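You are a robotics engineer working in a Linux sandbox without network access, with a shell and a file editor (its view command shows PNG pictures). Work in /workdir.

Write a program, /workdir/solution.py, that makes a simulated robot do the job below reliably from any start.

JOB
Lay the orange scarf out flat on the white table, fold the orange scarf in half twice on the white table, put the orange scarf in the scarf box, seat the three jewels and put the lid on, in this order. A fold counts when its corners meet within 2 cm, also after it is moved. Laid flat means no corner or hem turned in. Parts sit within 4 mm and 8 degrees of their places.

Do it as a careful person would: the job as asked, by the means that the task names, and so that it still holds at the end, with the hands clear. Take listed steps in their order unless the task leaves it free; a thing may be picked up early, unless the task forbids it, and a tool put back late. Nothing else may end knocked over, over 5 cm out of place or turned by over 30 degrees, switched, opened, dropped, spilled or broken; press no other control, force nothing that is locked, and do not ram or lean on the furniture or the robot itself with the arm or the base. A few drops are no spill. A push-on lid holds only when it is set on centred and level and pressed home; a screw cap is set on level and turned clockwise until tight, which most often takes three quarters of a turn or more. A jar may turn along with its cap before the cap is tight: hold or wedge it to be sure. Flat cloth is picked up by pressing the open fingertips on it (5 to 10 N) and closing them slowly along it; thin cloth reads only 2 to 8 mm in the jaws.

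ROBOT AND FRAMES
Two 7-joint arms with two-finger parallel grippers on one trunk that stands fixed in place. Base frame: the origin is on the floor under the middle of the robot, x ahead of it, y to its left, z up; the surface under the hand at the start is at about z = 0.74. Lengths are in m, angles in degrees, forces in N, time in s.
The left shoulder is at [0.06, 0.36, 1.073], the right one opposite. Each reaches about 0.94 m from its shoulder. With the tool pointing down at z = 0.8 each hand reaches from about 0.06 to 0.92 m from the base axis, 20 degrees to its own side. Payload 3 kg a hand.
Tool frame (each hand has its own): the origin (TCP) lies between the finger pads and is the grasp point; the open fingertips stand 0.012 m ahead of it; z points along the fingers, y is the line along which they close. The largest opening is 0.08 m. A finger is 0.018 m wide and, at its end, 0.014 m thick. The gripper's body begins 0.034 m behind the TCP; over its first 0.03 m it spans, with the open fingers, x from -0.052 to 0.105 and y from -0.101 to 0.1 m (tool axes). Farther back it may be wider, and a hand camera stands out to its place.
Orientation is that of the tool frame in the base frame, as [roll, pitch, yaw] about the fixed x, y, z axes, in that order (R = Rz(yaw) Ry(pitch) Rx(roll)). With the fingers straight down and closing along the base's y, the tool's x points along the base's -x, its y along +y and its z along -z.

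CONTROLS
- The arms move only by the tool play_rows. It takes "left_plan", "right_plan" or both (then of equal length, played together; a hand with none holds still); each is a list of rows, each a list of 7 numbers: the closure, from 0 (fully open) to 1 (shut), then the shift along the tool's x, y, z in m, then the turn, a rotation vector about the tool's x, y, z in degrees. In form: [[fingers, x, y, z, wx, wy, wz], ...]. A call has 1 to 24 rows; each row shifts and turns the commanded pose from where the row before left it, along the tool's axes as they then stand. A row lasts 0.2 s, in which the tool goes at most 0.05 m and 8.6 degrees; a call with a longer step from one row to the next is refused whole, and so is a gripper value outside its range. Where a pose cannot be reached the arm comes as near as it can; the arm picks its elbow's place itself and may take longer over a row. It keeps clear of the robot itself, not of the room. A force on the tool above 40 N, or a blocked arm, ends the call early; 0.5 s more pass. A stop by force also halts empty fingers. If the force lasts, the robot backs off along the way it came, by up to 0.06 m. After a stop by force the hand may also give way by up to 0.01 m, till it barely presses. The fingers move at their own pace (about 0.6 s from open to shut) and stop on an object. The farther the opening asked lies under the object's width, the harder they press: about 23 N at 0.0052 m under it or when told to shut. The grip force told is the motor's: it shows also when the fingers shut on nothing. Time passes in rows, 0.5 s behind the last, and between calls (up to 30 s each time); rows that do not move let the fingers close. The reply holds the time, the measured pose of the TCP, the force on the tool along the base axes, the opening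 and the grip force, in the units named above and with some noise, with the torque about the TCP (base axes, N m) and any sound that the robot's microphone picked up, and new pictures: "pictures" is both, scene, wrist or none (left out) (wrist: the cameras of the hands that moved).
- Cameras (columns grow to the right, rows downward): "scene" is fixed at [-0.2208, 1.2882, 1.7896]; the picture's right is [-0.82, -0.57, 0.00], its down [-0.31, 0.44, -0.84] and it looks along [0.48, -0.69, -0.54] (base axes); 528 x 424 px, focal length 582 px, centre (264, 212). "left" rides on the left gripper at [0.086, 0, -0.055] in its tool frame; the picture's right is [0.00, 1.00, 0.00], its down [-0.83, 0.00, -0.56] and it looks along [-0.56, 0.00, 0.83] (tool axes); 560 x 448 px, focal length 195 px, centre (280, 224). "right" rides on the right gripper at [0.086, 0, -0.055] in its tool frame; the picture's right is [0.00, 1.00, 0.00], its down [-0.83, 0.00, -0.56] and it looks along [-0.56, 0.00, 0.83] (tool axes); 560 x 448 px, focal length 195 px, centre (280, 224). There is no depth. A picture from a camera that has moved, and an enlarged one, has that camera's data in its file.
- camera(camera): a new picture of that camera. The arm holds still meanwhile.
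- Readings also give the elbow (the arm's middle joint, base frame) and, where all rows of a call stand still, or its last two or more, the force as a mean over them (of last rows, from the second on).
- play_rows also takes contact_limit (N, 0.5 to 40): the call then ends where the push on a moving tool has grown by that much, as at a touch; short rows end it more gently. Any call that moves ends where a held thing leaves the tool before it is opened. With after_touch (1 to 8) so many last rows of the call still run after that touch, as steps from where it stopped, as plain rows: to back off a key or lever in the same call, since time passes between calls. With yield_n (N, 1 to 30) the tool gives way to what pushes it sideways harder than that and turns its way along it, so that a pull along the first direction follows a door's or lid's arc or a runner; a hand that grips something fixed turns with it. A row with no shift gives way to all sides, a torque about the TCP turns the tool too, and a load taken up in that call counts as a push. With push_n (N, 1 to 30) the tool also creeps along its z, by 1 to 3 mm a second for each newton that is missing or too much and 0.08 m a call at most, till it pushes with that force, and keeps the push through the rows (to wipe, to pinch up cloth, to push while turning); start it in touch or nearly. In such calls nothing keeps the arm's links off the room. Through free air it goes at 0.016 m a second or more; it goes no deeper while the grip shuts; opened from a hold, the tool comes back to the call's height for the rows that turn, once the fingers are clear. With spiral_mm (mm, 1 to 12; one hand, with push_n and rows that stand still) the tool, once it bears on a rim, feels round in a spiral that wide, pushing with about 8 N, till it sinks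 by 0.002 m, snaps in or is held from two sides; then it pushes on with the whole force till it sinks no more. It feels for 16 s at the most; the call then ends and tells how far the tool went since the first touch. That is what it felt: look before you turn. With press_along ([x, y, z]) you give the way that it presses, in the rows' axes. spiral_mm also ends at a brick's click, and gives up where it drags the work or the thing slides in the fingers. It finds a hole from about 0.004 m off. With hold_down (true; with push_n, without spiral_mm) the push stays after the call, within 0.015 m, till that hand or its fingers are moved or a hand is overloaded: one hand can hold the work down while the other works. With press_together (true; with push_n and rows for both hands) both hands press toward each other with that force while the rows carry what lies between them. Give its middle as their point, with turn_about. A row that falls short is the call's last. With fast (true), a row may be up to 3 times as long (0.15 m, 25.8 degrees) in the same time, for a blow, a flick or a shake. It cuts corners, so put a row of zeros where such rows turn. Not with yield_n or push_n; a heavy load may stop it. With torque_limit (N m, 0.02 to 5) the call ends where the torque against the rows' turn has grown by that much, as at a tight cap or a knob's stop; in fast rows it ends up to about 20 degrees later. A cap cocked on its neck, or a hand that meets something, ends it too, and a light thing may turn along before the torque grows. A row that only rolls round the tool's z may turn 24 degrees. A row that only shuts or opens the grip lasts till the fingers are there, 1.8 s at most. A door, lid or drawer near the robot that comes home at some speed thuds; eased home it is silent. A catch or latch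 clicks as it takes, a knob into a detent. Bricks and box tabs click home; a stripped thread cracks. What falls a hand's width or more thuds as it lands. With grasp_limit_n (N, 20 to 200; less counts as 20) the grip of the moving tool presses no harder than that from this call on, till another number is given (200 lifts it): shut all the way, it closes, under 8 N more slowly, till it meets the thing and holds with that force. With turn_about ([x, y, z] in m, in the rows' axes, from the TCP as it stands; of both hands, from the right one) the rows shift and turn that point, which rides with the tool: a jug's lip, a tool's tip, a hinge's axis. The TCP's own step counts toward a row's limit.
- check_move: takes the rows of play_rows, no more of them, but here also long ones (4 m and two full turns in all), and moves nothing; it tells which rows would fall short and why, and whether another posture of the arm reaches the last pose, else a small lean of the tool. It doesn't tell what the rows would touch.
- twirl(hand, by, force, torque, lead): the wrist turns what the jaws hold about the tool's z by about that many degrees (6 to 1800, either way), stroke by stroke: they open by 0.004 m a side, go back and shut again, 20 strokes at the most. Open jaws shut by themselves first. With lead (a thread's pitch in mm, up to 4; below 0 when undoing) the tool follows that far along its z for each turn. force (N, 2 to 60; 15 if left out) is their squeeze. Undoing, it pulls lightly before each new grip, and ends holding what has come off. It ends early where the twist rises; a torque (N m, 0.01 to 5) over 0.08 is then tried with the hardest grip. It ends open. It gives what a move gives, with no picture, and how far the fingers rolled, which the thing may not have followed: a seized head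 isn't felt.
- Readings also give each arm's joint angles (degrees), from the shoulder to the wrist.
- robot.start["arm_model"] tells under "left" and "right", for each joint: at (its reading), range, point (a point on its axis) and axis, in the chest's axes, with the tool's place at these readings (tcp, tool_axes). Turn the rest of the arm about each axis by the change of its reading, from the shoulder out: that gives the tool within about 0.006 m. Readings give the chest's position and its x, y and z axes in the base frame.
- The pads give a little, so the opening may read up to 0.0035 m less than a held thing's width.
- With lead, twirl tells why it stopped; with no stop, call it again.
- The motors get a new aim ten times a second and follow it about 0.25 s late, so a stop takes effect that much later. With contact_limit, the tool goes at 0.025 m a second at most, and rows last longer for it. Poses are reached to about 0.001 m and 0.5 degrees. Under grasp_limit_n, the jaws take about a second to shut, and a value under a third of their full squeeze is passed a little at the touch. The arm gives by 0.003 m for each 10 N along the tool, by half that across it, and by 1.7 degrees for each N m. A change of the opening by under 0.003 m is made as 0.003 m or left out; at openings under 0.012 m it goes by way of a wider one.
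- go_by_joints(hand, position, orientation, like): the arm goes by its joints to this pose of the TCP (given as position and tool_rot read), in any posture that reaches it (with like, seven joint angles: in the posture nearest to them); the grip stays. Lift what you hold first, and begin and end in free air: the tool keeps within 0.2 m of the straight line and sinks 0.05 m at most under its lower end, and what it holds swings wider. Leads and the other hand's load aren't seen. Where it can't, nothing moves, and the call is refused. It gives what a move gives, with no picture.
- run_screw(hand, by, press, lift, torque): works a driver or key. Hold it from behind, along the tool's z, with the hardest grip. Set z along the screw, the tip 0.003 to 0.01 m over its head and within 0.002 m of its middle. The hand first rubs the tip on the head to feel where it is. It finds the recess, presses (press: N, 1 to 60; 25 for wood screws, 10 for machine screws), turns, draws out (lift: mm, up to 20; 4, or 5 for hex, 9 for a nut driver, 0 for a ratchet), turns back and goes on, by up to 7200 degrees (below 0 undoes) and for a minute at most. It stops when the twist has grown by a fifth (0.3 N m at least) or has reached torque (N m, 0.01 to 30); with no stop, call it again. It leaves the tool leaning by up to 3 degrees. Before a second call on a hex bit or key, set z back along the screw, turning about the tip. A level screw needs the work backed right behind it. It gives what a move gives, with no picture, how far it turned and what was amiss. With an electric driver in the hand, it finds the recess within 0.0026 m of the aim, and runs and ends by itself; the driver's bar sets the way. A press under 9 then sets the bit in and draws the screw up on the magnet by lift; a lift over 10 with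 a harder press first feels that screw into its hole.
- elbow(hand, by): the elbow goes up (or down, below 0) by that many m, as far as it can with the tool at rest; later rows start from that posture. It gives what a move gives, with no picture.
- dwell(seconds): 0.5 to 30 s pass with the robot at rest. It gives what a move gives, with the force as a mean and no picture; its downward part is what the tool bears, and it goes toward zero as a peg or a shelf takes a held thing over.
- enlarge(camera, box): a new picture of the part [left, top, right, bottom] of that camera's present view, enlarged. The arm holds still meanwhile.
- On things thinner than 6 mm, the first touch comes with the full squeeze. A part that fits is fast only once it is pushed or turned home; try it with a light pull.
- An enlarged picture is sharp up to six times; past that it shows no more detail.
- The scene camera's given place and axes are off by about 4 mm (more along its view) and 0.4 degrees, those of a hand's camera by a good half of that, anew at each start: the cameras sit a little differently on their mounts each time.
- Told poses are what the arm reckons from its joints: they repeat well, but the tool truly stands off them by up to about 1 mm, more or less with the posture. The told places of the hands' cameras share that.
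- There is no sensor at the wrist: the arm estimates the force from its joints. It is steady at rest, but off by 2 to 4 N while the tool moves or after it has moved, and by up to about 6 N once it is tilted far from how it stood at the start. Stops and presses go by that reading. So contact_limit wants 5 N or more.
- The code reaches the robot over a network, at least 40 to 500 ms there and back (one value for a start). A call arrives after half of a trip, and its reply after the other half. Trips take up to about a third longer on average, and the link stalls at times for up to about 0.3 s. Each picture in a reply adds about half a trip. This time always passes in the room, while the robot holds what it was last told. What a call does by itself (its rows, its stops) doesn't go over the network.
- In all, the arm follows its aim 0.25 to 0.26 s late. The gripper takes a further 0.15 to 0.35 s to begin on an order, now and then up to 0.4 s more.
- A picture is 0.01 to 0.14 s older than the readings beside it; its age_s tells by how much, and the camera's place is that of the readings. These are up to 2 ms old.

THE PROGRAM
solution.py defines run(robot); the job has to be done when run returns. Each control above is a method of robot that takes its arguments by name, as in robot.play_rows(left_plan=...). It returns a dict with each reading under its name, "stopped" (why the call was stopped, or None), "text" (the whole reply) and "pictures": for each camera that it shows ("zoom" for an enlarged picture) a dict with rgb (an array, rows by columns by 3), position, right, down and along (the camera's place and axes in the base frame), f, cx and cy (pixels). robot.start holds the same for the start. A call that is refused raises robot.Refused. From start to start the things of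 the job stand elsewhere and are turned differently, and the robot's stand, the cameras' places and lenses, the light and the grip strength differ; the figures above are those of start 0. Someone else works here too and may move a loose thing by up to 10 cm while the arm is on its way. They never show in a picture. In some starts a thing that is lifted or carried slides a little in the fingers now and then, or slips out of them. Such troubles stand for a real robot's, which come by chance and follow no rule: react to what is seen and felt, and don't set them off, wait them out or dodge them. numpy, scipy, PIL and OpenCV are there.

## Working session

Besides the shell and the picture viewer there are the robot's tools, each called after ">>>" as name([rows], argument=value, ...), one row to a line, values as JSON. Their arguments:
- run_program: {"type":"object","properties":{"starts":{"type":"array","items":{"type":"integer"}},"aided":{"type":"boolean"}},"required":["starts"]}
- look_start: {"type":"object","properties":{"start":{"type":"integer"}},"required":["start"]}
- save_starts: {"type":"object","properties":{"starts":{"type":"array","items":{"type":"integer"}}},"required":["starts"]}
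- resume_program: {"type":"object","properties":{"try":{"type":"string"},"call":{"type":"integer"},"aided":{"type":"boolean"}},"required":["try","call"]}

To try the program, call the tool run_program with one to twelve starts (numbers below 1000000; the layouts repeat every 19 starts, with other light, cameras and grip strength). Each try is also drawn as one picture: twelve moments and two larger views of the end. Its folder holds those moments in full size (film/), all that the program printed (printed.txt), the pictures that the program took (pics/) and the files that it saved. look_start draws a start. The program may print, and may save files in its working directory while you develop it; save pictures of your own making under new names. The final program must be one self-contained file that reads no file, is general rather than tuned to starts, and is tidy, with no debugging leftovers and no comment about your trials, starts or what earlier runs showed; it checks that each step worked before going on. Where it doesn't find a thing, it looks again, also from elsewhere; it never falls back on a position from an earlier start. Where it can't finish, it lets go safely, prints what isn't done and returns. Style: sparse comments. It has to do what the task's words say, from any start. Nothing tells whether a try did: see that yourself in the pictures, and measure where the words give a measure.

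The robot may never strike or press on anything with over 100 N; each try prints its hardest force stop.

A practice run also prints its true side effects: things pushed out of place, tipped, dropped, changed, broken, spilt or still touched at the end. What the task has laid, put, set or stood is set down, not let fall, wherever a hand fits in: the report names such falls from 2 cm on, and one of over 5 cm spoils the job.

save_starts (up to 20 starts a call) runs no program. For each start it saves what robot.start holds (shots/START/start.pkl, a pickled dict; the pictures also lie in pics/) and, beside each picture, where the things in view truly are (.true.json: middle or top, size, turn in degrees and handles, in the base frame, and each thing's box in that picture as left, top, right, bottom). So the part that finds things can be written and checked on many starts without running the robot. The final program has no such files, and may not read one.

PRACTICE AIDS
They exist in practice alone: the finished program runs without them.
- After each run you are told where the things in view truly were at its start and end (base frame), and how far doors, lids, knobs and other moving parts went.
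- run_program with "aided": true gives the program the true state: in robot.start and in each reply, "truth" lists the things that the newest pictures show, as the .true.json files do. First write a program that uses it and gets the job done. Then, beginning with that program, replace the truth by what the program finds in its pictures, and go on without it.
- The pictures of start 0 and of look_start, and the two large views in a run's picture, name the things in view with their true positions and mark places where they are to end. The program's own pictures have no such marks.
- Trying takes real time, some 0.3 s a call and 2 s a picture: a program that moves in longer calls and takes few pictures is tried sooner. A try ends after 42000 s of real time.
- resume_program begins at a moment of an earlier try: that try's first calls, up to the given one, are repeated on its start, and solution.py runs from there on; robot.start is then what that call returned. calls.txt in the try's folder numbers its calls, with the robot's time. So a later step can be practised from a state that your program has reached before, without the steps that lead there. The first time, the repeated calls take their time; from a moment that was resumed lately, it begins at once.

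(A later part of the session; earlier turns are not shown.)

```bash
cd /workdir; cat src/c_table.py
```

```text
# ---------------------------------------------------------------- the table and the rigid things

class Bench:
    """Keeps track of what is on the table, and moves the jewels and the lid."""

    WORK_SIZE = np.array([0.46, 0.43])

    def __init__(self, rig):
        self.rig = rig
        self.table = self.edge = self.box = self.lid = self.work = None
        self.jewels, self.held, self.seated, self.closed = {}, {}, [], False
        self.cloth = np.zeros((0, 2))
        self.surveys = 0

    def survey(self, hands=HANDS):
        """Looks over the table with the free hands, each time from other places."""
        rig = self.rig
        for _ in range(3):
            x, y, z = ((0.54, 0.4, 1.18), (0.5, 0.33, 1.25), (0.58, 0.47, 1.2))[self.surveys % 3]
            self.surveys += 1
            rig.play({hand: dict(z=max(rig.pose[hand][2], 0.9)) for hand in hands},
                     {hand: dict(xy=(x, y * SIDE[hand]), z=z, yaw=0, lean=0, roll=0, gap=OPEN) for hand in hands})
            views = [rig.look(hand) for hand in hands]
            if self.table is None:
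                self.edge = 0.42 + np.mean([table_border(view, Frame((0.42, 0.8 * view.origin[1])), 0.25, 0.2) for view in views])
                end = -0.6 + table_border(views[1], Frame((self.edge + 0.25, -0.6), 90), 0.25, 0.36)
                self.table = Frame(np.array([self.edge, end]) + 0.009 + np.array(TABLE_SIZE) / 2)
            rig.play({hands[0]: dict(y=0.0), **{hand: dict(xy=(0.36, -0.6), z=1.05) for hand in hands[1:]}})
            views.insert(0, rig.look(hands[0]))
            found = {}
            for view in views:
                found.update({name: (frame, view) for name, frame in find_cuboids(view, self.table).items()})
            if 'box' in found and self.box:
                self.box = Frame(found['box'][0].xy, nearest(found['box'][0].yaw, self.box.yaw, 180))
            elif 'box' in found:
                self.box = turned_to_insert(*found['box'][::-1])
            if 'lid' in found:
                self.lid = found['lid'][0]
            if all(name in found or hand not in hands for name, hand in (('box', 'left'), ('lid', 'right'))):
                break
        if self.box is None or self.lid is None:
            raise Trouble('the box or the lid was not found')
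        self.note_small_things(views)
        D.log('survey', self.edge, self.table.xy, 'box', self.box.xy, self.box.yaw, D.true('box'), 'lid', self.lid.xy, self.lid.yaw, D.true('lid'), {n: p.round(3).tolist() for n, p in self.jewels.items()})  #D

    def in_sight(self, view, grid):
        """Which places of the table are not hidden by the box or the lid."""
        pixels = view.pixel(raised(grid, TABLE + 0.016))
        return np.all([frame.distance(view.on_level(pixels, z), size) > 0.004
                       for frame, size, top in ((self.box, BOX_SIZE, BOX_TOP), (self.lid, LID_SIZE, LID_TOP))
                       for z in (TABLE, top)], 0)

    def note_small_things(self, views):
        step = 0.0015
        grid = self.table.grid(TABLE_SIZE, step)
        sightings, cloth = [], np.zeros(grid.shape[:2], bool)
        for view in views:
            for name, points in find_jewels(view, grid, step, allowed=self.in_sight(view, grid)).items():
                sightings.append((-abs(points[:, 1].mean() - view.origin[1]), name, points.mean(0)))
            cloth |= cloth_mask(view.sample(raised(grid, TABLE + 0.005)), step)
        self.jewels = {name: xy for name, xy in self.jewels.items()
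                       if self.level(xy) > TABLE or min(abs(xy[1] - view.origin[1]) for view in views) > 0.3}
        self.jewels.update({name: xy for _, name, xy in sorted(sightings, key=lambda s: s[0]) if name not in self.seated})
        self.cloth = grid[::4, ::4][cloth[::4, ::4]]

    def level(self, xy):
        """The height of what a jewel would lie on at a place."""
        if self.box.distance(xy, BOX_SIZE) < 0:
            return INSERT_TOP if self.box.local(xy)[1] > 0.078 else TABLE + 0.014
        return LID_TOP if self.lid.distance(xy, LID_SIZE) < 0 else TABLE

    def room(self, points, but=None, within=(0, 0)):
        """The distance from points to the nearest thing; to the rim of the box or the lid if within lies inside it."""
        gaps = [frame.distance(points, size) * np.sign(frame.distance(within, size))
                for name, frame, size in (('box', self.box, BOX_SIZE), ('lid', self.lid, LID_SIZE)) if name != but]
        gaps += [span(points, xy) - WIDTH[name] * 0.6 for name, xy in self.jewels.items() if name != but]
        if len(self.cloth) and but != 'scarf' and self.box.distance(within, BOX_SIZE) > 0:
            gaps.append(cKDTree(self.cloth).query(points)[0])
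        return np.min(gaps, 0)

    def finger_room(self, xy, yaw, gap, but):
        across = np.array([-0.016, 0, 0, 0.016]) + gap / 2 * np.array([-1, -1, 1, 1])
        return self.room(Frame(xy, yaw).at(np.array([[-0.01], [0.01]]), across), but, xy).min()

    def choose_work_area(self):
        """The strip of the table on which the scarf is handled: beside the box, as central as may be."""
        depth, width = self.WORK_SIZE
        outline = self.box.border(BOX_SIZE)
        box_limit = outline[outline[:, 0] < self.edge + depth, 1].min(initial=1) - width / 2
        lid_limit = self.lid.border(LID_SIZE)[:, 1].max() + width / 2
        lane = min(box_limit - 0.002, np.clip(lid_limit + 0.002, 0.0, 0.07))
        self.rig.travel('left', (self.edge + 0.12, lane), 1.13, 0)
        self.edge += table_border(self.rig.look('left'), Frame((self.edge, lane)), 0.5, 0.04)
        self.work = Frame((self.edge + depth / 2, lane))
        D.log('work', self.work.xy, self.edge)  #D

    def in_the_way(self):
        names = [name for name, xy in self.jewels.items() if self.work.distance(xy, self.WORK_SIZE) < 0.025]
        return ['lid'] * bool(self.work.distance(self.lid.border(LID_SIZE), self.WORK_SIZE).min() < -0.008) + names

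    def free_spot(self, name, wish, hands, keep_out=False):
        """The free place nearest the wished one, within the reach of these hands; None if there is none."""
        spots = self.table.grid(TABLE_SIZE, 0.015).reshape(-1, 2)
        spots = spots[np.all([reaches(hand, spots, -0.04) for hand in hands], 0)]
        if name == 'lid':
            shapes = [(yaw, Frame((0, 0), yaw).grid(LID_SIZE + 0.02, 0.025).reshape(-1, 2)) for yaw in (self.lid.yaw, 0, 90)]
        else:
            shapes = [(0, np.array([radius * toward(yaw) for yaw in range(0, 360, 30) for radius in (0.02, 0.05)]))]
        options = []
        for yaw, shape in shapes:
            points = spots[:, None] + shape
            fits = (self.table.distance(points, TABLE_SIZE) < -0.003) & (self.room(points, name) > 0.018)
            if keep_out:
                fits &= self.work.distance(points, self.WORK_SIZE) > 0.005
            options += [Frame(xy, yaw) for xy in spots[fits.all(1)]]
        return min(options, key=lambda frame: span(frame.xy, wish), default=None)

    def grip_yaw(self, hand, name, xy, turn=None):
        """The yaw that leaves the fingers the most room round a jewel, and that room."""
        easy = easy_yaw(hand, xy) + 30 * SIDE[hand]
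        yaws = easy + np.arange(-90, 90, 15) if turn is None else nearest(turn, easy, 90) + np.array([-90, 0, 90]) * SIDE[hand]
        leeway = 135 if reaches(hand, xy) else 46
        options = [(yaw, self.finger_room(xy, yaw, WIDTH[name] + 0.016, name)) for yaw in yaws
                   if abs(yaw - heading(xy - shoulder(hand)) + 0.3 * (leeway - 46) * SIDE[hand]) < leeway]
        return max(options, key=lambda option: min(option[1], 0.015) - 2e-5 * abs(option[0] - easy))

    def close_look(self, hand, name, xy):
        """A jewel's middle and turn, seen from straight above."""
        floor, yaw = self.level(xy), self.grip_yaw(hand, name, xy)[0]
        if not reaches(hand, xy + CAMERA_OFFSET * toward(yaw)):
            yaw = easy_yaw(hand, xy) - 60 * SIDE[hand]
        self.rig.travel(hand, xy + CAMERA_OFFSET * toward(yaw), floor + 0.125, yaw, WIDTH[name] + 0.016)
        view = self.rig.look(hand, around=raised(xy, floor), radius=0.05)
        grid = Frame(xy).grid((0.1, 0.1), 0.0004)
        points = find_jewels(view, grid, 0.0004, floor, floor > TABLE or self.in_sight(view, grid)).get(name)
        D.log('close', name, None if points is None else points.mean(0), None if points is None else rectangle(points, 0)[0].yaw, D.true(name))  #D
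        if points is None:
            raise Trouble(f'the {name} is not where it was')
        return Frame(points.mean(0), rectangle(points, 0)[0].yaw)

    def make_way(self, hand):
        if self.rig.gap[OTHER[hand]] > 0.001:
            self.rig.park(OTHER[hand])

    def take_jewel(self, hand, name, lean=0):
        self.make_way(hand)
        for _ in range(3):
            guess = self.jewels[name]
            jewel = self.close_look(hand, name, guess)
            self.jewels[name] = jewel.xy
            if span(jewel.xy, guess) < 0.015:
                break
        yaw = self.grip_yaw(hand, name, jewel.xy, jewel.yaw if name == 'square brooch' else None)[0]
        floor = self.level(jewel.xy)
        height = TIP + (DEPTH[name] if floor == TABLE else 0.003)
        self.rig.play({hand: dict(within_reach(hand, jewel.xy, floor + height, yaw, lean), z=floor + 0.11)},
                      {hand: dict(z=floor + height + 0.03)})
        self.grip(hand, name, jewel.xy, floor, height)

    def grip(self, hand, name, xy, floor, height):
        """Grips a thing with the tool's middle at this height over what it lies on, and lifts it."""
        rig = self.rig
        if rig.play({hand: dict(xy=xy, z=floor + height), 'step': 0.005}, contact_limit=12):
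            raise Trouble(f'the fingers met something above the {name}')
        rig.play({hand: dict(gap=0)}, {'rows': 1})
        D.log('grip', name, rig.width[hand], rig.pose[hand], D.true(name))  #D
        if not -0.006 < rig.width[hand] - WIDTH[name] < 0.003:
            raise Trouble(f'the {name} was missed')
        self.jewels.pop(name, None)
        self.held[hand] = (name, height)
        rig.play({hand: dict(z=floor + height + 0.012), 'step': 0.006}, {hand: dict(z=floor + height + CARRY), 'step': 0.03})

    def has(self, hand):
        return hand in self.held and self.rig.width[hand] > WIDTH[self.held[hand][0]] / 2

    def carry(self, hand, xy, yaw):
        self.rig.play({hand: dict(xy=xy, yaw=yaw), 'step': 0.04})
        if not self.has(hand):
            raise Trouble('something slipped from the fingers')

    def lower(self, hand, xy, yaw, first, last):
        """Lowers what a hand holds, from the first height on slowly, till it touches; tells whether it did."""
        self.rig.play({hand: dict(xy=xy, yaw=yaw, z=first), 'step': 0.02}, {'rows': 1})
        touched = self.rig.play({hand: dict(xy=xy, yaw=yaw, z=last), 'step': 0.002}, contact_limit=6)
        if not self.has(hand):
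            raise Trouble('something slipped from the fingers')
        return bool(touched)

    def release(self, hand):
        name, _ = self.held.pop(hand)
        z = self.rig.pose[hand][2]
        self.rig.play({hand: dict(gap=WIDTH[name] + 0.008)}, {'rows': 2}, {hand: dict(z=z + 0.03), 'step': 0.015})

    def set_down(self, hand, spot):
        name, height = self.held[hand]
        if spot is None:
            raise Trouble(f'there is no free place for the {name}')
        yaw = nearest(spot.yaw, self.rig.pose[hand][3], 180) if name == 'lid' else self.rig.pose[hand][3]
        yaw = nearest(yaw, easy_yaw(hand, spot.xy), 180)
        self.carry(hand, spot.xy, yaw)
        if not self.lower(hand, spot.xy, yaw, TABLE + height + 0.015, TABLE + height - 0.007):
            self.rig.rise(hand, TABLE + height + CARRY)
            raise Trouble(f'the {name} did not touch the table')
        if name == 'lid':
            self.lid = spot
        else:
            self.jewels[name] = spot.xy
        self.release(hand)
        D.log('set down', name, spot.xy)  #D

    def measure(self, hand, frame, size, top, yaw, z=1.0):
        """The place of the box or the lid, seen from above it."""
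        self.rig.travel(hand, frame.xy, z, yaw)
        view = self.rig.look(hand)
        frame = fit_cuboid(view, frame, size, top)
        if frame is None:
            raise Trouble('the box or the lid is not where it was')
        return frame, view

    def take_lid(self, hand):
        self.make_way(hand)
        yaw = nearest(self.lid.yaw, easy_yaw(hand, self.lid.xy), 180)
        self.lid, _ = self.measure(hand, self.lid, LID_SIZE, LID_TOP, yaw)
        D.log('lid', self.lid.xy, self.lid.yaw, D.true('lid'))  #D
        height = LID_TOP - TABLE + TIP + 0.005
        self.rig.play({hand: dict(xy=self.lid.xy, yaw=nearest(self.lid.yaw, yaw, 180), lean=0, roll=0,
                                  z=TABLE + height + 0.03, gap=0.045)})
        self.grip(hand, 'lid', self.lid.xy, TABLE, height)

    def take_lid_again(self, hand):
        """Feels for the lid under the hand, wherever it rests, and takes it by its knob."""
        rig, height = self.rig, LID_TOP - TABLE + TIP + 0.005
        rig.go(hand, gap=0.06)
        rig.play({hand: dict(z=LID_TOP + TIP - 0.003), 'step': 0.004}, contact_limit=8)
        self.grip(hand, 'lid', rig.pose[hand][:2], rig.pose[hand][2] + 0.005 - height, height)

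    def let_go(self, hand):
        """Sets down the jewel or the lid in a hand, if there is one, and lifts the hand clear."""
        rig = self.rig
        if hand in self.held and not self.has(hand):
            name, _ = self.held.pop(hand)
            if name != 'lid':
                self.jewels[name] = rig.pose[hand][:2]
            elif self.box.distance(rig.pose[hand], BOX_SIZE) < 0.19:
                self.take_lid_again(hand)
        if hand in self.held:
            name, height = self.held[hand]
            rig.rise(hand, TABLE + height + CARRY)
            self.set_down(hand, self.free_spot(name, rig.pose[hand][:2], [hand]))
        rig.play({hand: dict(gap=min(OPEN, rig.width[hand] + 0.012))}, {'rows': 2}, grasp_limit_n=200)
        rig.rise(hand, 0.9)

    def move(self, hand, name, spot):
        if spot is None:
            raise Trouble(f'there is no free place for the {name}')
        if name == 'lid':
            self.take_lid(hand)
        else:
            self.take_jewel(hand, name)
        self.set_down(hand, spot)

    def clear_with_left(self):
        """Takes the jewels that lie free in the work area to beside the box."""
        for name in self.in_the_way():
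            if name != 'lid' and reaches('left', self.jewels[name], 0.04) and self.grip_yaw('left', name, self.jewels[name])[1] > 0.008:
                spot = self.free_spot(name, (self.edge, self.box.xy[1] + 0.1), ['left'], True)
                if spot:
                    self.move('left', name, spot)

    def next_to_clear(self):
        """The next thing that the right hand can take out of the work area, and where to."""
        for name in self.in_the_way():
            spot = self.free_spot(name, self.lid.xy if name == 'lid' else (self.edge, self.work.xy[1] - 0.3), ['right'], True)
            if spot and (name == 'lid' or reaches('right', self.jewels[name], 0.07)):
                return name, spot
        return None

    def clear_with_right(self):
        """Takes the lid and the other jewels out of the work area while the scarf is held aside."""
        for _ in range(4):
            try:
                self.survey(['right'])
                self.cloth = self.cloth[:0]
                while errand := self.next_to_clear():
                    self.move('right', *errand)
                return self.rig.park('right')
            except Trouble as trouble:
                print(f'Trying again: {trouble}.')
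                D.trouble(trouble, self.rig)  #D
                self.let_go('right')
        raise Trouble('the work area could not be cleared')

    def calibrate(self, hand, frame, size, top):
        """Finds how a hand's camera sits on its mount, from views of the box's or the lid's outline."""
        self.rig.park(OTHER[hand])
        views = []
        for turn, z in ((80, 1.0), (0, 1.12), (-80, 1.0)):
            frame, view = self.measure(hand, frame, size, top, easy_yaw(hand, frame.xy) + turn * SIDE[hand], z)
            views.append((view, rim_pixels(view, frame, size, top, 0.005)))
        doubt = np.array([0.003] * 3 + [0.006] * 3 + [0.0005] * 2)

        def errors(v):
            parts = [v[:8] / doubt * 0.0005]
            for view, rim in views:
                view.set_mount(v[:6])
                parts.append(rim_errors(view, rim, Frame(v[8:10], v[10]), size + v[6:8]))
            return np.concatenate(parts)

        fit = least_squares(errors, [0] * 8 + [*frame.xy, frame.yaw], loss='soft_l1', f_scale=0.0005,
                            x_scale=[*doubt, 0.003, 0.003, 0.5])
        D.log('calib', hand, (fit.x * 1000).round(1), np.median(np.abs(fit.fun)) * 1000, D.true('box' if top == BOX_TOP else 'lid'))  #D
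        if np.median(np.abs(fit.fun)) > 0.0008:
            raise Trouble('the box or the lid moved while it was measured')
        self.rig.mount[hand] = fit.x[:6]
        return Frame(fit.x[8:10], fit.x[10])

    def prepare(self):
        self.survey()
        if self.work is None:
            self.lid = self.calibrate('right', self.lid, LID_SIZE, LID_TOP)
            self.box = self.calibrate('left', self.box, BOX_SIZE, BOX_TOP)
            self.choose_work_area()

    def bring_to_left(self, name):
        """Sees to it that a thing lies on the bare table where the left hand gets at it."""
        if name != 'lid' and name not in self.jewels:
            raise Trouble(f'the {name} was not found')
        xy = self.lid.xy if name == 'lid' else self.jewels[name]
        if not reaches('left', xy, -0.02) and xy[1] < 0:
            self.move('right', name, self.free_spot(name, (self.edge + 0.15, 0.0), HANDS))
        elif name != 'lid' and (self.level(xy) > TABLE or not reaches('left', xy)):
            self.move('left', name, self.free_spot(name, (self.edge, xy[1]), ['left']))
        self.rig.park('right')

    def insert(self, name, xy, yaw, rim):
        """Puts what the left hand holds into its place, feeling for it if it stays on the rim."""
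        rig = self.rig
        on_rim = rim + self.held['left'][1]
        self.carry('left', xy, yaw)
        self.lower('left', xy, yaw, on_rim + 0.006, on_rim - DEPTH[name] - 0.003)
        rig.look('left', around=raised(xy, rim), radius=0.05 if name != 'lid' else 0.3); D.log('insert', name, xy, rig.pose['left'], on_rim - rig.pose['left'][2], D.true(name), D.true('box'))  #D
        if on_rim - rig.pose['left'][2] < DEPTH[name] - 0.003:
            rig.play({'left': {}, 'rows': 3}, push_n=8, spiral_mm=3.5)
            rig.look('left', around=raised(xy, rim), radius=0.05 if name != 'lid' else 0.3); D.log('spiral', name, rig.pose['left'], on_rim - rig.pose['left'][2], D.true(name), D.true('box'))  #D
        if on_rim - rig.pose['left'][2] < 0.003 or not self.has('left'):
            raise Trouble(f'the {name} did not go into its place')
        self.release('left')

    def press_home(self, name, rim, force):
        """Presses with shut fingers on what is under the left hand; tells by its height whether it is home."""
        rig = self.rig
        home = rim - DEPTH[name] + HEIGHT[name] + TIP
        rig.play({'left': dict(z=home + DEPTH[name] + 0.01)}, {'left': dict(gap=0.002)}, {'left': dict(z=home + DEPTH[name] + 0.002)})
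        rig.play({'left': {}, 'rows': 14}, push_n=force)
        error = rig.pose['left'][2] - home
        rig.play({'left': dict(z=home + DEPTH[name] + 0.015), 'step': 0.015})
        rig.look('left', around=raised(rig.pose['left'][:2], rim), radius=0.05 if name != 'lid' else 0.3); D.log('pressed', name, error, D.true(name), D.true('box'))  #D
        return -0.005 < error < 0.0025

    def seat(self, name):
        self.bring_to_left(name)
        yaw = nearest(self.box.yaw + 90, easy_yaw('left', self.box.xy), 180)
        self.box, _ = self.measure('left', self.box, BOX_SIZE, BOX_TOP, yaw, 0.98)
        pocket, yaw, lean = self.box.at(*POCKETS[name]), nearest(self.box.yaw + 90, yaw, 180), 0
        if not reaches('left', pocket):
            away = heading(pocket - shoulder('left'))
            yaw, lean = nearest(yaw, away, 90) if name == 'square brooch' else away, 8
        D.log('box', self.box.xy, self.box.yaw, D.true('box'))  #D
        self.take_jewel('left', name, lean)
        self.insert(name, pocket, yaw, INSERT_TOP)
        self.jewels[name] = self.rig.pose['left'][:2]
        if not self.press_home(name, INSERT_TOP, 6):
            raise Trouble(f'the {name} is not seated')
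        del self.jewels[name]
        self.seated.append(name)

    def close_box(self):
        self.bring_to_left('lid')
        yaw = nearest(self.box.yaw, easy_yaw('left', self.box.xy), 180)
        self.box, _ = self.measure('left', self.box, BOX_SIZE, BOX_TOP, yaw)
        self.take_lid('left')
        self.insert('lid', self.box.xy, nearest(self.box.yaw, yaw, 180), BOX_TOP)
        if not self.press_home('lid', BOX_TOP, 18):
            self.take_lid_again('left')
            raise Trouble('the lid is not home')
        self.closed = True
```

```bash
cd /workdir; sed -n 1,250p src/d_scarf.py
```

```text
# ---------------------------------------------------------------- the scarf

class Scarf:
    """Spreads, folds and packs the scarf."""

    SQUARE_ON = {'left': -90, 'right': 90}
    OVERHANG = 0.02

    def __init__(self, rig, bench):
        self.rig, self.bench = rig, bench
        self.folds, self.packed, self.picks, self.passes = 0, False, 0, 0
        self.yaws, self.lane = self.SQUARE_ON, 0.0

    def holds(self, hand):
        return 0.0006 < self.rig.width[hand] < 0.02 and self.rig.gap[hand] < 0.001

    def outline(self, hand, x, y, z):
        """The points of the table that the scarf covers, seen from above."""
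        edge = self.bench.edge
        self.rig.travel(hand, (edge + x, y), z, 0)
        grid = Frame((edge + 0.253, y)).grid((0.5, 0.8), 0.001)
        points = grid[cloth_mask(self.rig.look(hand).sample(raised(grid, TABLE + 0.002)), 0.001)]
        if len(points) < 3000:
            raise Trouble('the scarf is not where it was')
        return points

    def watch(self, y=None):
        y = self.lane if y is None else y
        self.rig.park('right')
        for _ in range(2):
            points = self.outline('left', 0.12, max(y, -0.2), 1.13)
            y, before = points[:, 1].mean(), y
            if abs(y - before) < 0.1:
                break
        sheet = Sheet(points)
        D.cloth('watch', round(sheet.area / SCARF ** 2, 3), 'sides', (sheet.sides * 1000).astype(int), 'miss', (np.array(list(sheet.missing.values())) * 1000).astype(int), round(sheet.frame.yaw))  #D
        return sheet

    def pinch(self, spots, gap=0.044, force=7, floor=TABLE):
        """Presses open fingers on the cloth, closes them along it and lifts it a little."""
        rig = self.rig

        def height(hand, gap):
            return floor + TIP + 0.001 + (gap / 2 + 0.014) * abs(np.sin(np.radians(spots[hand].get('roll', 0))))

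        rig.play({hand: dict(spot, z=max(floor + 0.1, rig.pose[hand][2] - 0.2), gap=gap) for hand, spot in spots.items()},
                 {**{hand: dict(z=height(hand, gap) + 0.015) for hand in spots}, 'step': 0.035},
                 {**{hand: dict(z=height(hand, gap)) for hand in spots}, 'step': 0.006})
        rig.play({**{hand: {} for hand in spots}, 'rows': 5}, push_n=force)
        for _ in range(4):
            rig.gap.update({hand: min(rig.width[hand], gap) for hand in spots})
            left = max(rig.gap[hand] for hand in spots)
            shut = {hand: dict(gap=0, z=rig.pose[hand][2] + height(hand, 0) - height(hand, left)) for hand in spots}
            if not rig.play({**shut, 'rows': max(1, int(left / 0.004))}, push_n=force):
                break
        rig.play({**{hand: dict(z=floor + TIP + 0.025) for hand in spots}, 'step': 0.012}, {'rows': 2}, grasp_limit_n=200)
        rig.look(next(iter(spots)), (140, 150, 420, 374)); D.cloth('pinched', {h: rig.width[h] for h in spots})  #D
        return all(self.holds(hand) for hand in spots)

    def drop(self, *hands, gap=0.056):
        self.rig.play({hand: dict(gap=gap) for hand in hands}, {'rows': 3}, grasp_limit_n=200)
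        self.rig.play({hand: dict(z=max(0.86, self.rig.pose[hand][2])) for hand in hands})

    def haul(self, *legs):
        self.rig.play(*legs)
        if not all(self.holds(hand) for hand in HANDS if hand in legs[0]):
            raise Trouble('the scarf slipped from the fingers')

    def both(self, width, x, z, step=0.045):
        """A leg for the two hands side by side, x ahead of the table's edge."""
        return {'step': step, **{hand: within_reach(hand, (self.bench.edge + x, self.lane + SIDE[hand] * width / 2), z,
                                                    self.yaws[hand]) for hand in HANDS}}

    def slanted(self, hand, x, y, z, tilt, splay=0, lean=0, shift=0):
        """The pose with the fingertips x ahead of the table's edge and z above it, tilted away from the robot.

        With a shift, the place is that of the lower fingertip, so far from the middle of the jaws.
        """
        pose = np.array([self.bench.edge + x, y, TABLE + z, self.SQUARE_ON[hand] + SIDE[hand] * splay, lean, SIDE[hand] * tilt])
        pose[:3] += tool_axes(pose) @ (0, SIDE[hand] * shift, -TIP)
        return dict(zip(Rig.KEYS, pose))

    def grip_overhang(self, places):
        """Scoops up the hem that hangs over the table's edge with the lower fingers and shuts the jaws on it.

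        Close to its shoulder or to the other hand, a hand has to be splayed for that; tells by how much.
        """
        rig, edge, tilt = self.rig, self.bench.edge, 55
        close = 0 < np.ptp(list(places.values())) < 0.25
        splay = {hand: -14 if close else np.clip(200 * (SIDE[hand] * y - edge + 0.22), 0, 30) for hand, y in places.items()}
        clear = -0.035 if len(places) == 2 else -0.045

        def leg(x, z, gap, step):
            return {'step': step, **{hand: dict(self.slanted(hand, x - abs(splay[hand]) / 7000, y, z, tilt, splay[hand], shift=gap / 2), gap=gap)
                                     for hand, y in places.items()}}

        wide = {hand: y + SIDE[hand] * 0.05 * close for hand, y in places.items()}
        rig.play({hand: dict(xy=(edge + 0.13, y), z=0.97, yaw=self.SQUARE_ON[hand], lean=0, roll=0) for hand, y in wide.items()})
        for hand, y in wide.items():
            rig.swing(hand, [45, 25, 0, 155, -130, 45, 90], **self.slanted(hand, 0.06, y, 0.2, tilt, splay[hand]))
        rig.play(leg(-0.02, 0.04, 0.07, 0.045))
        for x in (-0.005, -0.009):
            rig.play(leg(clear, 0, 0.07, 0.03), leg(clear, -0.04, 0.07, 0.03), {'rows': 1}, leg(x, -0.04, 0.07, 0.015), {'rows': 1})
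            if not rig.play(leg(x, -0.022, 0.048, 0.005), leg(x - 0.004, -0.003, 0.024, 0.005), leg(x, 0, 0.014, 0.003), {'rows': 2},
                            contact_limit=20):
                break
        D.log('joints', [np.array(rig.joints[h]).astype(int).tolist() for h in places], [D.last.get(h + '_contact_force') for h in places])  #D
        rig.play(leg(x, 0.002, 0, 0.005), {'rows': 3})
        [self.rig.look(h, (140, 150, 420, 374)) for h in places]; D.cloth('scooped', dict(self.rig.width), np.array([self.tips(h) for h in places]))  #D
        self.haul(leg(0.002, 0.03, 0, 0.01))
        return splay

    def tips(self, hand): return self.rig.pose[hand][:3] + TIP * self.rig.axes[hand][:, 2]  #D

    def slip_out(self, hands, way):
        """Opens the slanted hands and draws them from under the cloth, the way that they lean."""
        rig = self.rig
        rig.play({hand: dict(gap=0.02) for hand in hands}, {'rows': 3}, grasp_limit_n=200)
        rig.play({'step': 0.015, **{hand: dict(xy=rig.pose[hand][:2] + 0.04 * toward(way), z=rig.pose[hand][2] + 0.005) for hand in hands}},
                 {hand: dict(z=0.85) for hand in hands},
                 {hand: dict(x=max(rig.pose[hand][0], self.bench.edge + 0.12), y=rig.pose[hand][1] + SIDE[hand] * 0.03, z=0.96)
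                  for hand in hands})

    def pick_up(self, sheet):
        """Lifts the scarf with the left hand by the sharpest tip of its outline, or else anywhere."""
        bench, points = self.bench, sheet.points
        tips = sorted(cv2.convexHull(points.astype(np.float32))[:, 0], key=lambda tip: sharpness(points, tip, 0.06))
        places = [(tip + 0.02 * inward(points, tip), nearest(heading(inward(points, tip)), -50, 180)) for tip in tips]
        places += [(xy, -50) for xy in sorted(points[::97], key=lambda xy: span(xy, points.mean(0)))]
        options = []
        for xy, yaw in places:
            if (len(options) < 4 and reaches('left', xy) and bench.level(xy) < LID_TOP and bench.finger_room(xy, yaw, 0.06, 'scarf') > 0.003
                    and all(span(xy, other['xy']) > 0.04 for other in options)):
                options.append(dict(xy=xy, yaw=yaw))
        if not options:
            raise Trouble('no part of the scarf can be pinched')
        spot = options[self.picks % len(options)]
        D.log('tip', spot['xy'], spot['yaw'])  #D
        if not self.pinch({'left': spot}, 0.06, floor=min(bench.level(spot['xy']), BOX_FLOOR)):
            self.picks += 1
            raise Trouble('the scarf was not pinched')
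        self.haul({'left': dict(z=0.95), 'step': 0.03}, {'left': dict(xy=(0.53, np.clip(spot['xy'][1], 0, 0.3)), z=1.28)})

    def take_trailing_corner(self):
        """Draws the hanging scarf over the table's edge; the right hand takes the corner that comes last."""
        rig, edge = self.rig, self.bench.edge

        def leg(x, y, z, step, roll=0):
            pose = within_reach('left', (edge + x, self.lane + y), z, -50)
            return {'left': dict(pose, lean=pose['lean'] + roll * 0.75, roll=pose['roll'] - roll * 0.65), 'step': step}

        def trailing():
            points = self.outline('right', 0.12, self.lane - 0.12, 1.02)
            behind = points[(points - rig.pose['left'][:2]) @ toward(50) < 0]
            if len(behind) < 500:
                raise Trouble('the trailing scarf was not seen')
            tip = behind[np.argmax(span(behind, rig.pose['left']))]
            D.cloth('trail', tip, heading(inward(points, tip)), sharpness(points, tip, 0.05))  #D
            return tip, inward(points, tip)

        self.haul(leg(-0.06, -0.05, 1.26, 0.048), leg(-0.06, -0.15, 1.02, 0.048), leg(0.33, 0.1, 0.94, 0.035),
                  leg(0.36, 0.27, 0.85, 0.035, 18))
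        tip, along = trailing()
        for height in (0.95, 1.03):
            if tip[0] < edge + 0.025:
                self.haul(leg(0.4, 0.25, height, 0.035, 18), leg(0.4, 0.3, 0.85, 0.035, 18))
                tip, along = trailing()
        for inset, roll in ((0.02, 1.5), (0.03, 0), (0.016, 3)):
            if self.pinch({'right': dict(xy=tip + inset * along, yaw=max(heading(along) - 90, -75), roll=roll)}):
                return
            self.drop('right')
            tip, along = trailing()
        raise Trouble('the trailing corner was not pinched')

    def stretch(self, least, most, z):
        """Draws the hands apart, no farther than the scarf allows, and tells how far apart they may be."""
        self.haul(self.both(least, 0.2, z), {'rows': 2})
        taut = self.rig.play(self.both(most, 0.2, z, 0.003), contact_limit=7)
        width = span(self.rig.pose['left'], self.rig.pose['right']) - (0.02 if taut else 0)
        D.log('taut', least, most, width, dict(self.rig.width))  #D
        self.rig.play(self.both(width, 0.2, z), contact_limit=40)
        return width

    def lay_triangle(self):
        """Lays the scarf down from its diagonal, so that a neighbour of the right hand's corner points outward."""
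        self.yaws = {'left': 0, 'right': 0}
        apart = min(0.42, 1.1 * span(self.rig.pose['left'], self.rig.pose['right']))
        width = self.stretch(apart, 0.46, 1.1)
        self.haul(self.both(width, 0.42, 1.07), self.both(width, 0.35, 0.99, 0.03),
                  self.both(width, 0.14, 0.81, 0.035), self.both(width, 0.06, 0.78, 0.03))
        self.drop('left', gap=0.04)

    def take_apex(self):
        """Pinches the top layer at the triangle's tip with the left hand."""
        for lean, inset in ((12, 0.016), (8, 0.028), (15, 0.022)):
            points = self.outline('left', 0.17, self.lane + 0.1, 1.1)
            apex = points[np.argmax(points[:, 0])]
            hem = heading(apex - self.rig.pose['right'][:2])
            D.cloth('apex', apex, hem, span(apex, self.rig.pose['right']), heading(inward(points, apex)), sharpness(points, apex, 0.05))  #D
            spot = within_reach('left', Frame(apex, hem).at(-inset, 0.016), TABLE + TIP, hem - 90, lean)
            if self.pinch({'left': spot}) and self.rig.width['left'] < 0.004:
                return
            self.drop('left')
        raise Trouble('the second corner was not pinched')

    def open_out(self, sheet):
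        """Gets two neighbouring corners of the crumpled scarf into the hands and draws it over the edge onto the table."""
        bench = self.bench
        self.pick_up(sheet)
        if len(bench.jewels) < len(POCKETS) or bench.in_the_way():
            self.haul({'left': dict(xy=(0.56, 0.45), z=1.36)})
            bench.clear_with_right()
        self.take_trailing_corner()
        self.lay_triangle()
        self.take_apex()
        self.yaws = {'left': 0, 'right': 45}
        width = self.stretch(0.25, 0.28, 1.14)
        self.haul(self.both(width, -0.03, 1.12), self.both(width, -0.03, 0.95),
                  self.both(width, 0.17, 0.79, 0.03), self.both(width, 0.355, 0.78, 0.03))
        self.drop(*HANDS)

    def slide(self, frames, spots, gap):
        """Presses on the scarf and slides it from the first frame through the others.

        Each hand's spot is its place and its yaw in those frames, and its lean.
        """
        rig = self.rig
        first, *stages = [{hand: dict(xy=frame.at(a, b), yaw=frame.yaw + yaw, lean=lean) for hand, (a, b, yaw, lean) in spots.items()}
                          for frame in frames]
        rig.play({hand: dict(first[hand], z=0.84, roll=0, gap=gap) for hand in spots},
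                 {**{hand: dict(z=TABLE + TIP + 0.02) for hand in spots}, 'step': 0.035},
                 {**{hand: dict(z=TABLE + TIP + 0.004) for hand in spots}, 'step': 0.006})
        rig.play({**{hand: {} for hand in spots}, 'rows': 5}, push_n=5)
        rig.play(*[{**stage, 'step': 0.012} for stage in stages], {'rows': 1}, push_n=5)
        rig.play({hand: dict(z=0.9) for hand in spots})
        sheet = self.watch()
        D.cloth('slid', frames[-1].xy)  #D
        return sheet

    def slide_to_edge(self, sheet):
        """Slides the spread scarf till its near hem hangs over the table's edge."""
        left, right = sheet.tip[Sheet.NEAR_LEFT], sheet.tip[Sheet.NEAR_RIGHT]
        hem = Frame((left + right) / 2, heading(left - right) - 90)
        spots = {hand: (0.048, SIDE[hand] * (span(left, right) / 2 - 0.035), self.SQUARE_ON[hand], 0) for hand in HANDS}
        return self.slide([hem, Frame((self.bench.edge - self.OVERHANG, self.lane))], spots, 0.004)

    def turn_to_edge(self, sheet):
        """Turns the halved scarf so that its hems lie on the left, and slides its end over the table's edge."""
```

```bash
cd /workdir; sed -n 251,460p src/d_scarf.py
```

```text
        edge = self.bench.edge
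        turned = Frame((edge + 0.18, self.lane - np.clip(self.lane, -0.02, 0.02)), 90)
        end = Frame((edge - self.OVERHANG + sheet.sides[::2].mean() / 2, self.lane - np.clip(self.lane, -0.11, 0.11)), 90)
        spots = {'left': (0, 0.12, -90, 15), 'right': (0, -0.12, 90, 0)}
        return self.slide(Frame(sheet.middle, sheet.frame.yaw).turning_to(turned) + [end], spots, OPEN)

    def corners_to_edge(self, sheet):
        """Turns the folded scarf so that its four corners point at the robot, and slides them over the table's edge."""
        edge, diagonal = self.bench.edge, sheet.tip[Sheet.FAR_LEFT] - sheet.middle
        y = self.lane - np.clip(self.lane, -0.07, 0.07)
        frames = Frame(sheet.middle, heading(diagonal)).turning_to(Frame((edge + 0.135, y), 180))
        return self.slide(frames + [Frame((edge - 0.03 + np.linalg.norm(diagonal), y), 180)], {'left': (0.02, 0, -180, 0)}, OPEN)

    def near_corners(self, sheet, margin):
        """Where along the table's edge the hands have to grip the overhanging corners."""
        ys = sheet.points[sheet.points[:, 0] < self.bench.edge + 0.015, 1]
        if len(ys) < 500:
            raise Trouble('the scarf does not reach over the edge')
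        return dict(zip(HANDS, np.percentile(ys, (99.8, 0.2)) + (-margin, margin)))

    def far_corner(self, hand, guess):
        """The far corner on a hand's side, as its camera sees it."""
        grid = Frame(guess).grid((0.16, 0.14), 0.001)
        view = self.rig.look(hand, around=raised(guess, TABLE), radius=0.09)
        points = grid[cloth_mask(view.sample(raised(grid, TABLE + 0.002)), 0.001)]
        if len(points) < 500:
            raise Trouble('a far corner of the scarf was not seen')
        out = points @ (1, SIDE[hand])
        tip = points[out > out.max() - 0.003].mean(0)
        close = points[span(points, tip) < 0.03]
        square = np.array([np.percentile(close[:, 0], 99), SIDE[hand] * np.percentile(SIDE[hand] * close[:, 1], 99)])
        D.cloth('far', hand, tip, square)  #D
        return (tip + square) / 2

    def lay_again(self, sheet):
        """Lets the scarf hang from its near corners, held flat, and lays it down again toward the robot."""
        places = self.near_corners(self.slide_to_edge(sheet), 0.012)
        splay = self.grip_overhang(places)

        def leg(x, z, step=0.045):
            return {'step': step, **{hand: self.slanted(hand, x, y, z, 35, splay[hand]) for hand, y in places.items()}}

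        far = min(0.48, 0.87 - self.bench.edge)
        self.haul(leg(0.07, 0.13), leg(0.22, 0.38), leg(far, 0.35), {'rows': 3})
        D.cloth('hung')  #D
        self.haul(leg(far - 0.08, 0.29, 0.03), leg(0.12, 0.05, 0.03), leg(0.05, 0.02, 0.02))
        self.slip_out(HANDS, 180)

    def lay_flat(self, sheet):
        """Works on the scarf till it lies flat in the work area."""
        fresh = True
        for _ in range(8):
            if sheet.matches((SCARF, SCARF), 0.01 + 0.001 * min(self.passes, 5)):
                return sheet
            if sheet.has_near_hem(0.05 if fresh else 0.025):
                self.lay_again(sheet)
                self.passes, fresh = self.passes + 1, False
            else:
                self.open_out(sheet)
                fresh = True
            sheet = self.watch()
        raise Trouble('the scarf did not come to lie flat')

    def fold(self, sheet, margin):
        """Takes the overhanging near corners and lays them on the far ones."""
        rig, edge = self.rig, self.bench.edge
        places = self.near_corners(sheet, margin)
        splay = self.grip_overhang(places)
        start = {hand: np.array([0.44, y]) for hand, y in places.items()}

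        def leg(spots, z, tilt, step=0.025, part=0):
            return {'step': step, **{hand: self.slanted(hand, x - edge, y, z, tilt, (1 - part) * splay[hand], -part * min(0.8 * splay[hand], 15))
                                     for hand, (x, y) in spots.items()}}

        def arc(part):
            middle, across = (far['left'] + far['right']) / 2, far['left'] - far['right']
            half = span(*start.values()) / 2
            half += np.clip(np.linalg.norm(across) / 2 - margin - half, -0.003, 0.001)
            end = Frame(middle, heading(across) - 90)
            spots = {hand: start[hand] + part * (end.at(-D.tab, SIDE[hand] * half) - start[hand]) for hand in HANDS}
            return leg(spots, 0.16 - 0.138 * part + 0.02 * np.sin(np.pi * part), 35 - 65 * part, 0.02, part)

        self.haul(leg(start, 0.12, 45), leg(start, 0.215, 40), leg(start, 0.16, 35), {'rows': 1})
        D.log('top', [np.array(rig.joints[h]).astype(int).tolist() for h in HANDS])  #D
        far = {hand: self.far_corner(hand, np.array([0.62, y])) for hand, y in places.items()}
        self.haul(arc(0.2), arc(0.4), arc(0.6), {'rows': 1})
        far = {hand: self.far_corner(hand, far[hand]) for hand in HANDS}
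        self.haul(arc(0.8), arc(1.0), {'rows': 2})
        [self.rig.look(h, FULL) for h in HANDS]; D.cloth('placed', np.array([self.tips(h) for h in HANDS]), [np.array(rig.joints[h]).astype(int).tolist() for h in HANDS])  #D
        self.slip_out(HANDS, 0)

    def pack(self, sheet):
        """Lifts the folded scarf by its four overhanging corners and lays it down along a diagonal of the box."""
        edge, box = self.bench.edge, self.bench.box
        y = np.mean(list(self.near_corners(sheet, 0).values()))
        self.grip_overhang({'left': y})
        inside = box.at(*INSIDE)
        way = nearest(box.yaw + 45, 180 + heading(inside - shoulder('left')), 90)

        def leg(ahead, z, step=0.02):
            x, y = inside + ahead * toward(way)
            return {'left': self.slanted('left', x - edge, y, z, 27, way - 180), 'step': step}

        D.log('way', way, inside, box.yaw)  #D
        self.haul({'left': self.slanted('left', 0.05, y, 0.14, 45), 'step': 0.025},
                  {'left': self.slanted('left', 0.13, y, 0.31, 30), 'step': 0.03}, leg(-0.13, 0.31, 0.035), {'rows': 4})
        self.rig.look('left', FULL); D.cloth('hung', np.array(self.rig.joints['left']).astype(int))  #D
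        self.haul(leg(-0.125, 0.235), leg(-0.06, 0.175), leg(0.01, 0.11), leg(0.055, 0.07), leg(0.085, 0.052, 0.012), {'rows': 2})
        self.rig.look('left', FULL); D.cloth('in', self.tips('left'))  #D
        self.slip_out(['left'], way)

    def lies_in_box(self):
        """Whether the scarf lies wholly within the walls of the box and is still a square."""
        bench = self.bench
        bench.box, view = bench.measure('left', bench.box, BOX_SIZE, BOX_TOP, nearest(bench.box.yaw, 0, 90))
        grid = bench.box.grid((0.4, 0.45), 0.001)
        points = grid[cloth_mask(view.sample(raised(grid, BOX_FLOOR + 0.008)), 0.001)]
        if len(points) < 3000:
            return False
        outside = Frame(bench.box.at(*INSIDE), bench.box.yaw).distance(points, INSIDE_SIZE) > 0.016
        sheet = Sheet(points)
        D.cloth('packed', len(points), outside.sum(), bench.box.local(points).min(0), bench.box.local(points).max(0), (sheet.sides * 1000).astype(int), (np.array(list(sheet.missing.values())) * 1000).astype(int))  #D
        return outside.sum() < 60 and sheet.matches((SCARF / 2, SCARF / 2), 0.04)

    def fold_and_pack(self):
        bench = self.bench
        bench.clear_with_left()
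        self.lane = bench.work.xy[1]
        sheet = self.watch(bench.cloth[:, 1].mean() if len(bench.cloth) else None)
        shapes = (SCARF, SCARF), (SCARF / 2, SCARF), (SCARF / 2, SCARF / 2)
        if not sheet.matches(shapes[self.folds], 0.03):
            self.folds = 0
        if self.folds == 0:
            sheet = self.lay_flat(sheet)
        while self.folds < 2:
            self.fold((self.slide_to_edge, self.turn_to_edge)[self.folds](sheet), (0.012, 0.015)[self.folds])
            self.folds += 1
            sheet = self.watch()
            if not sheet.matches(shapes[self.folds], 0.03):
                raise Trouble('the fold is not true')
        self.pack(self.corners_to_edge(sheet))
        if not self.lies_in_box():
            self.folds = 0
            raise Trouble('the scarf does not lie well in the box')
        self.packed = True
        bench.cloth = bench.cloth[:0]

    def let_go(self):
        """Lowers the scarf onto the work area if a hand has it."""
        rig, bench = self.rig, self.bench
        hands = [hand for hand in HANDS if self.holds(hand) and hand not in bench.held]
        if len(hands) == 2:
            rig.play({hands.pop(): dict(gap=0.03)}, {'rows': 3}, grasp_limit_n=200)
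        for hand in hands:
            bench.let_go(OTHER[hand])
            rig.park(OTHER[hand])
            if rig.pose[hand][2] > 0.79 or rig.pose[hand][0] < bench.edge + 0.03:
                x, y = bench.edge + 0.16, bench.work.xy[1]
                yaw = nearest(rig.pose[hand][3], easy_yaw(hand, (x, y)), 180)
                rig.play({hand: within_reach(hand, rig.pose[hand][:2], max(rig.pose[hand][2], 1.2), rig.pose[hand][3])},
                         {hand: within_reach(hand, (x, y - 0.08), 1.24, yaw)},
                         {hand: within_reach(hand, (x, y + 0.08), 0.785, yaw), 'step': 0.03})
            self.drop(hand, gap=0.03)


def let_go(bench, scarf):
    """Empties both hands as gently as it can."""
    for step in (scarf.let_go, lambda: bench.let_go('left'), lambda: bench.let_go('right'), lambda: bench.rig.park(*HANDS)):
        for _ in range(3):
            try:
                step()
                break
            except Trouble as trouble:
                print(f'While letting go: {trouble}.')


def run(robot):
    rig = Rig(robot)
    bench = Bench(rig)
    scarf = Scarf(rig, bench)
    for _ in range(14):
        try:
            bench.prepare()
            if not scarf.packed:
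                scarf.fold_and_pack()
            for name in POCKETS:
                if name not in bench.seated:
                    bench.seat(name)
            bench.close_box()
            break
        except SystemExit: return  #D
        except Trouble as trouble:
            print(f'Trying again: {trouble}.')
            D.trouble(trouble, rig)  #D
            let_go(bench, scarf)
    try:
        rig.park(*HANDS)
    except Trouble as trouble:
        print(f'While taking the hands away: {trouble}.')
    undone = ['folding and packing the scarf'] * (not scarf.packed)
    undone += [f'seating the {name}' for name in POCKETS if name not in bench.seated] + ['putting the lid on'] * (not bench.closed)
    print(f'Not done: {", ".join(undone)}.' if undone else 'Done.')
_run = run  #D
def run(robot):  #D
    try: _run(robot)  #D
    except SystemExit: pass  #D
    except Exception: import traceback; D.log('CRASH', traceback.format_exc())  #D
```

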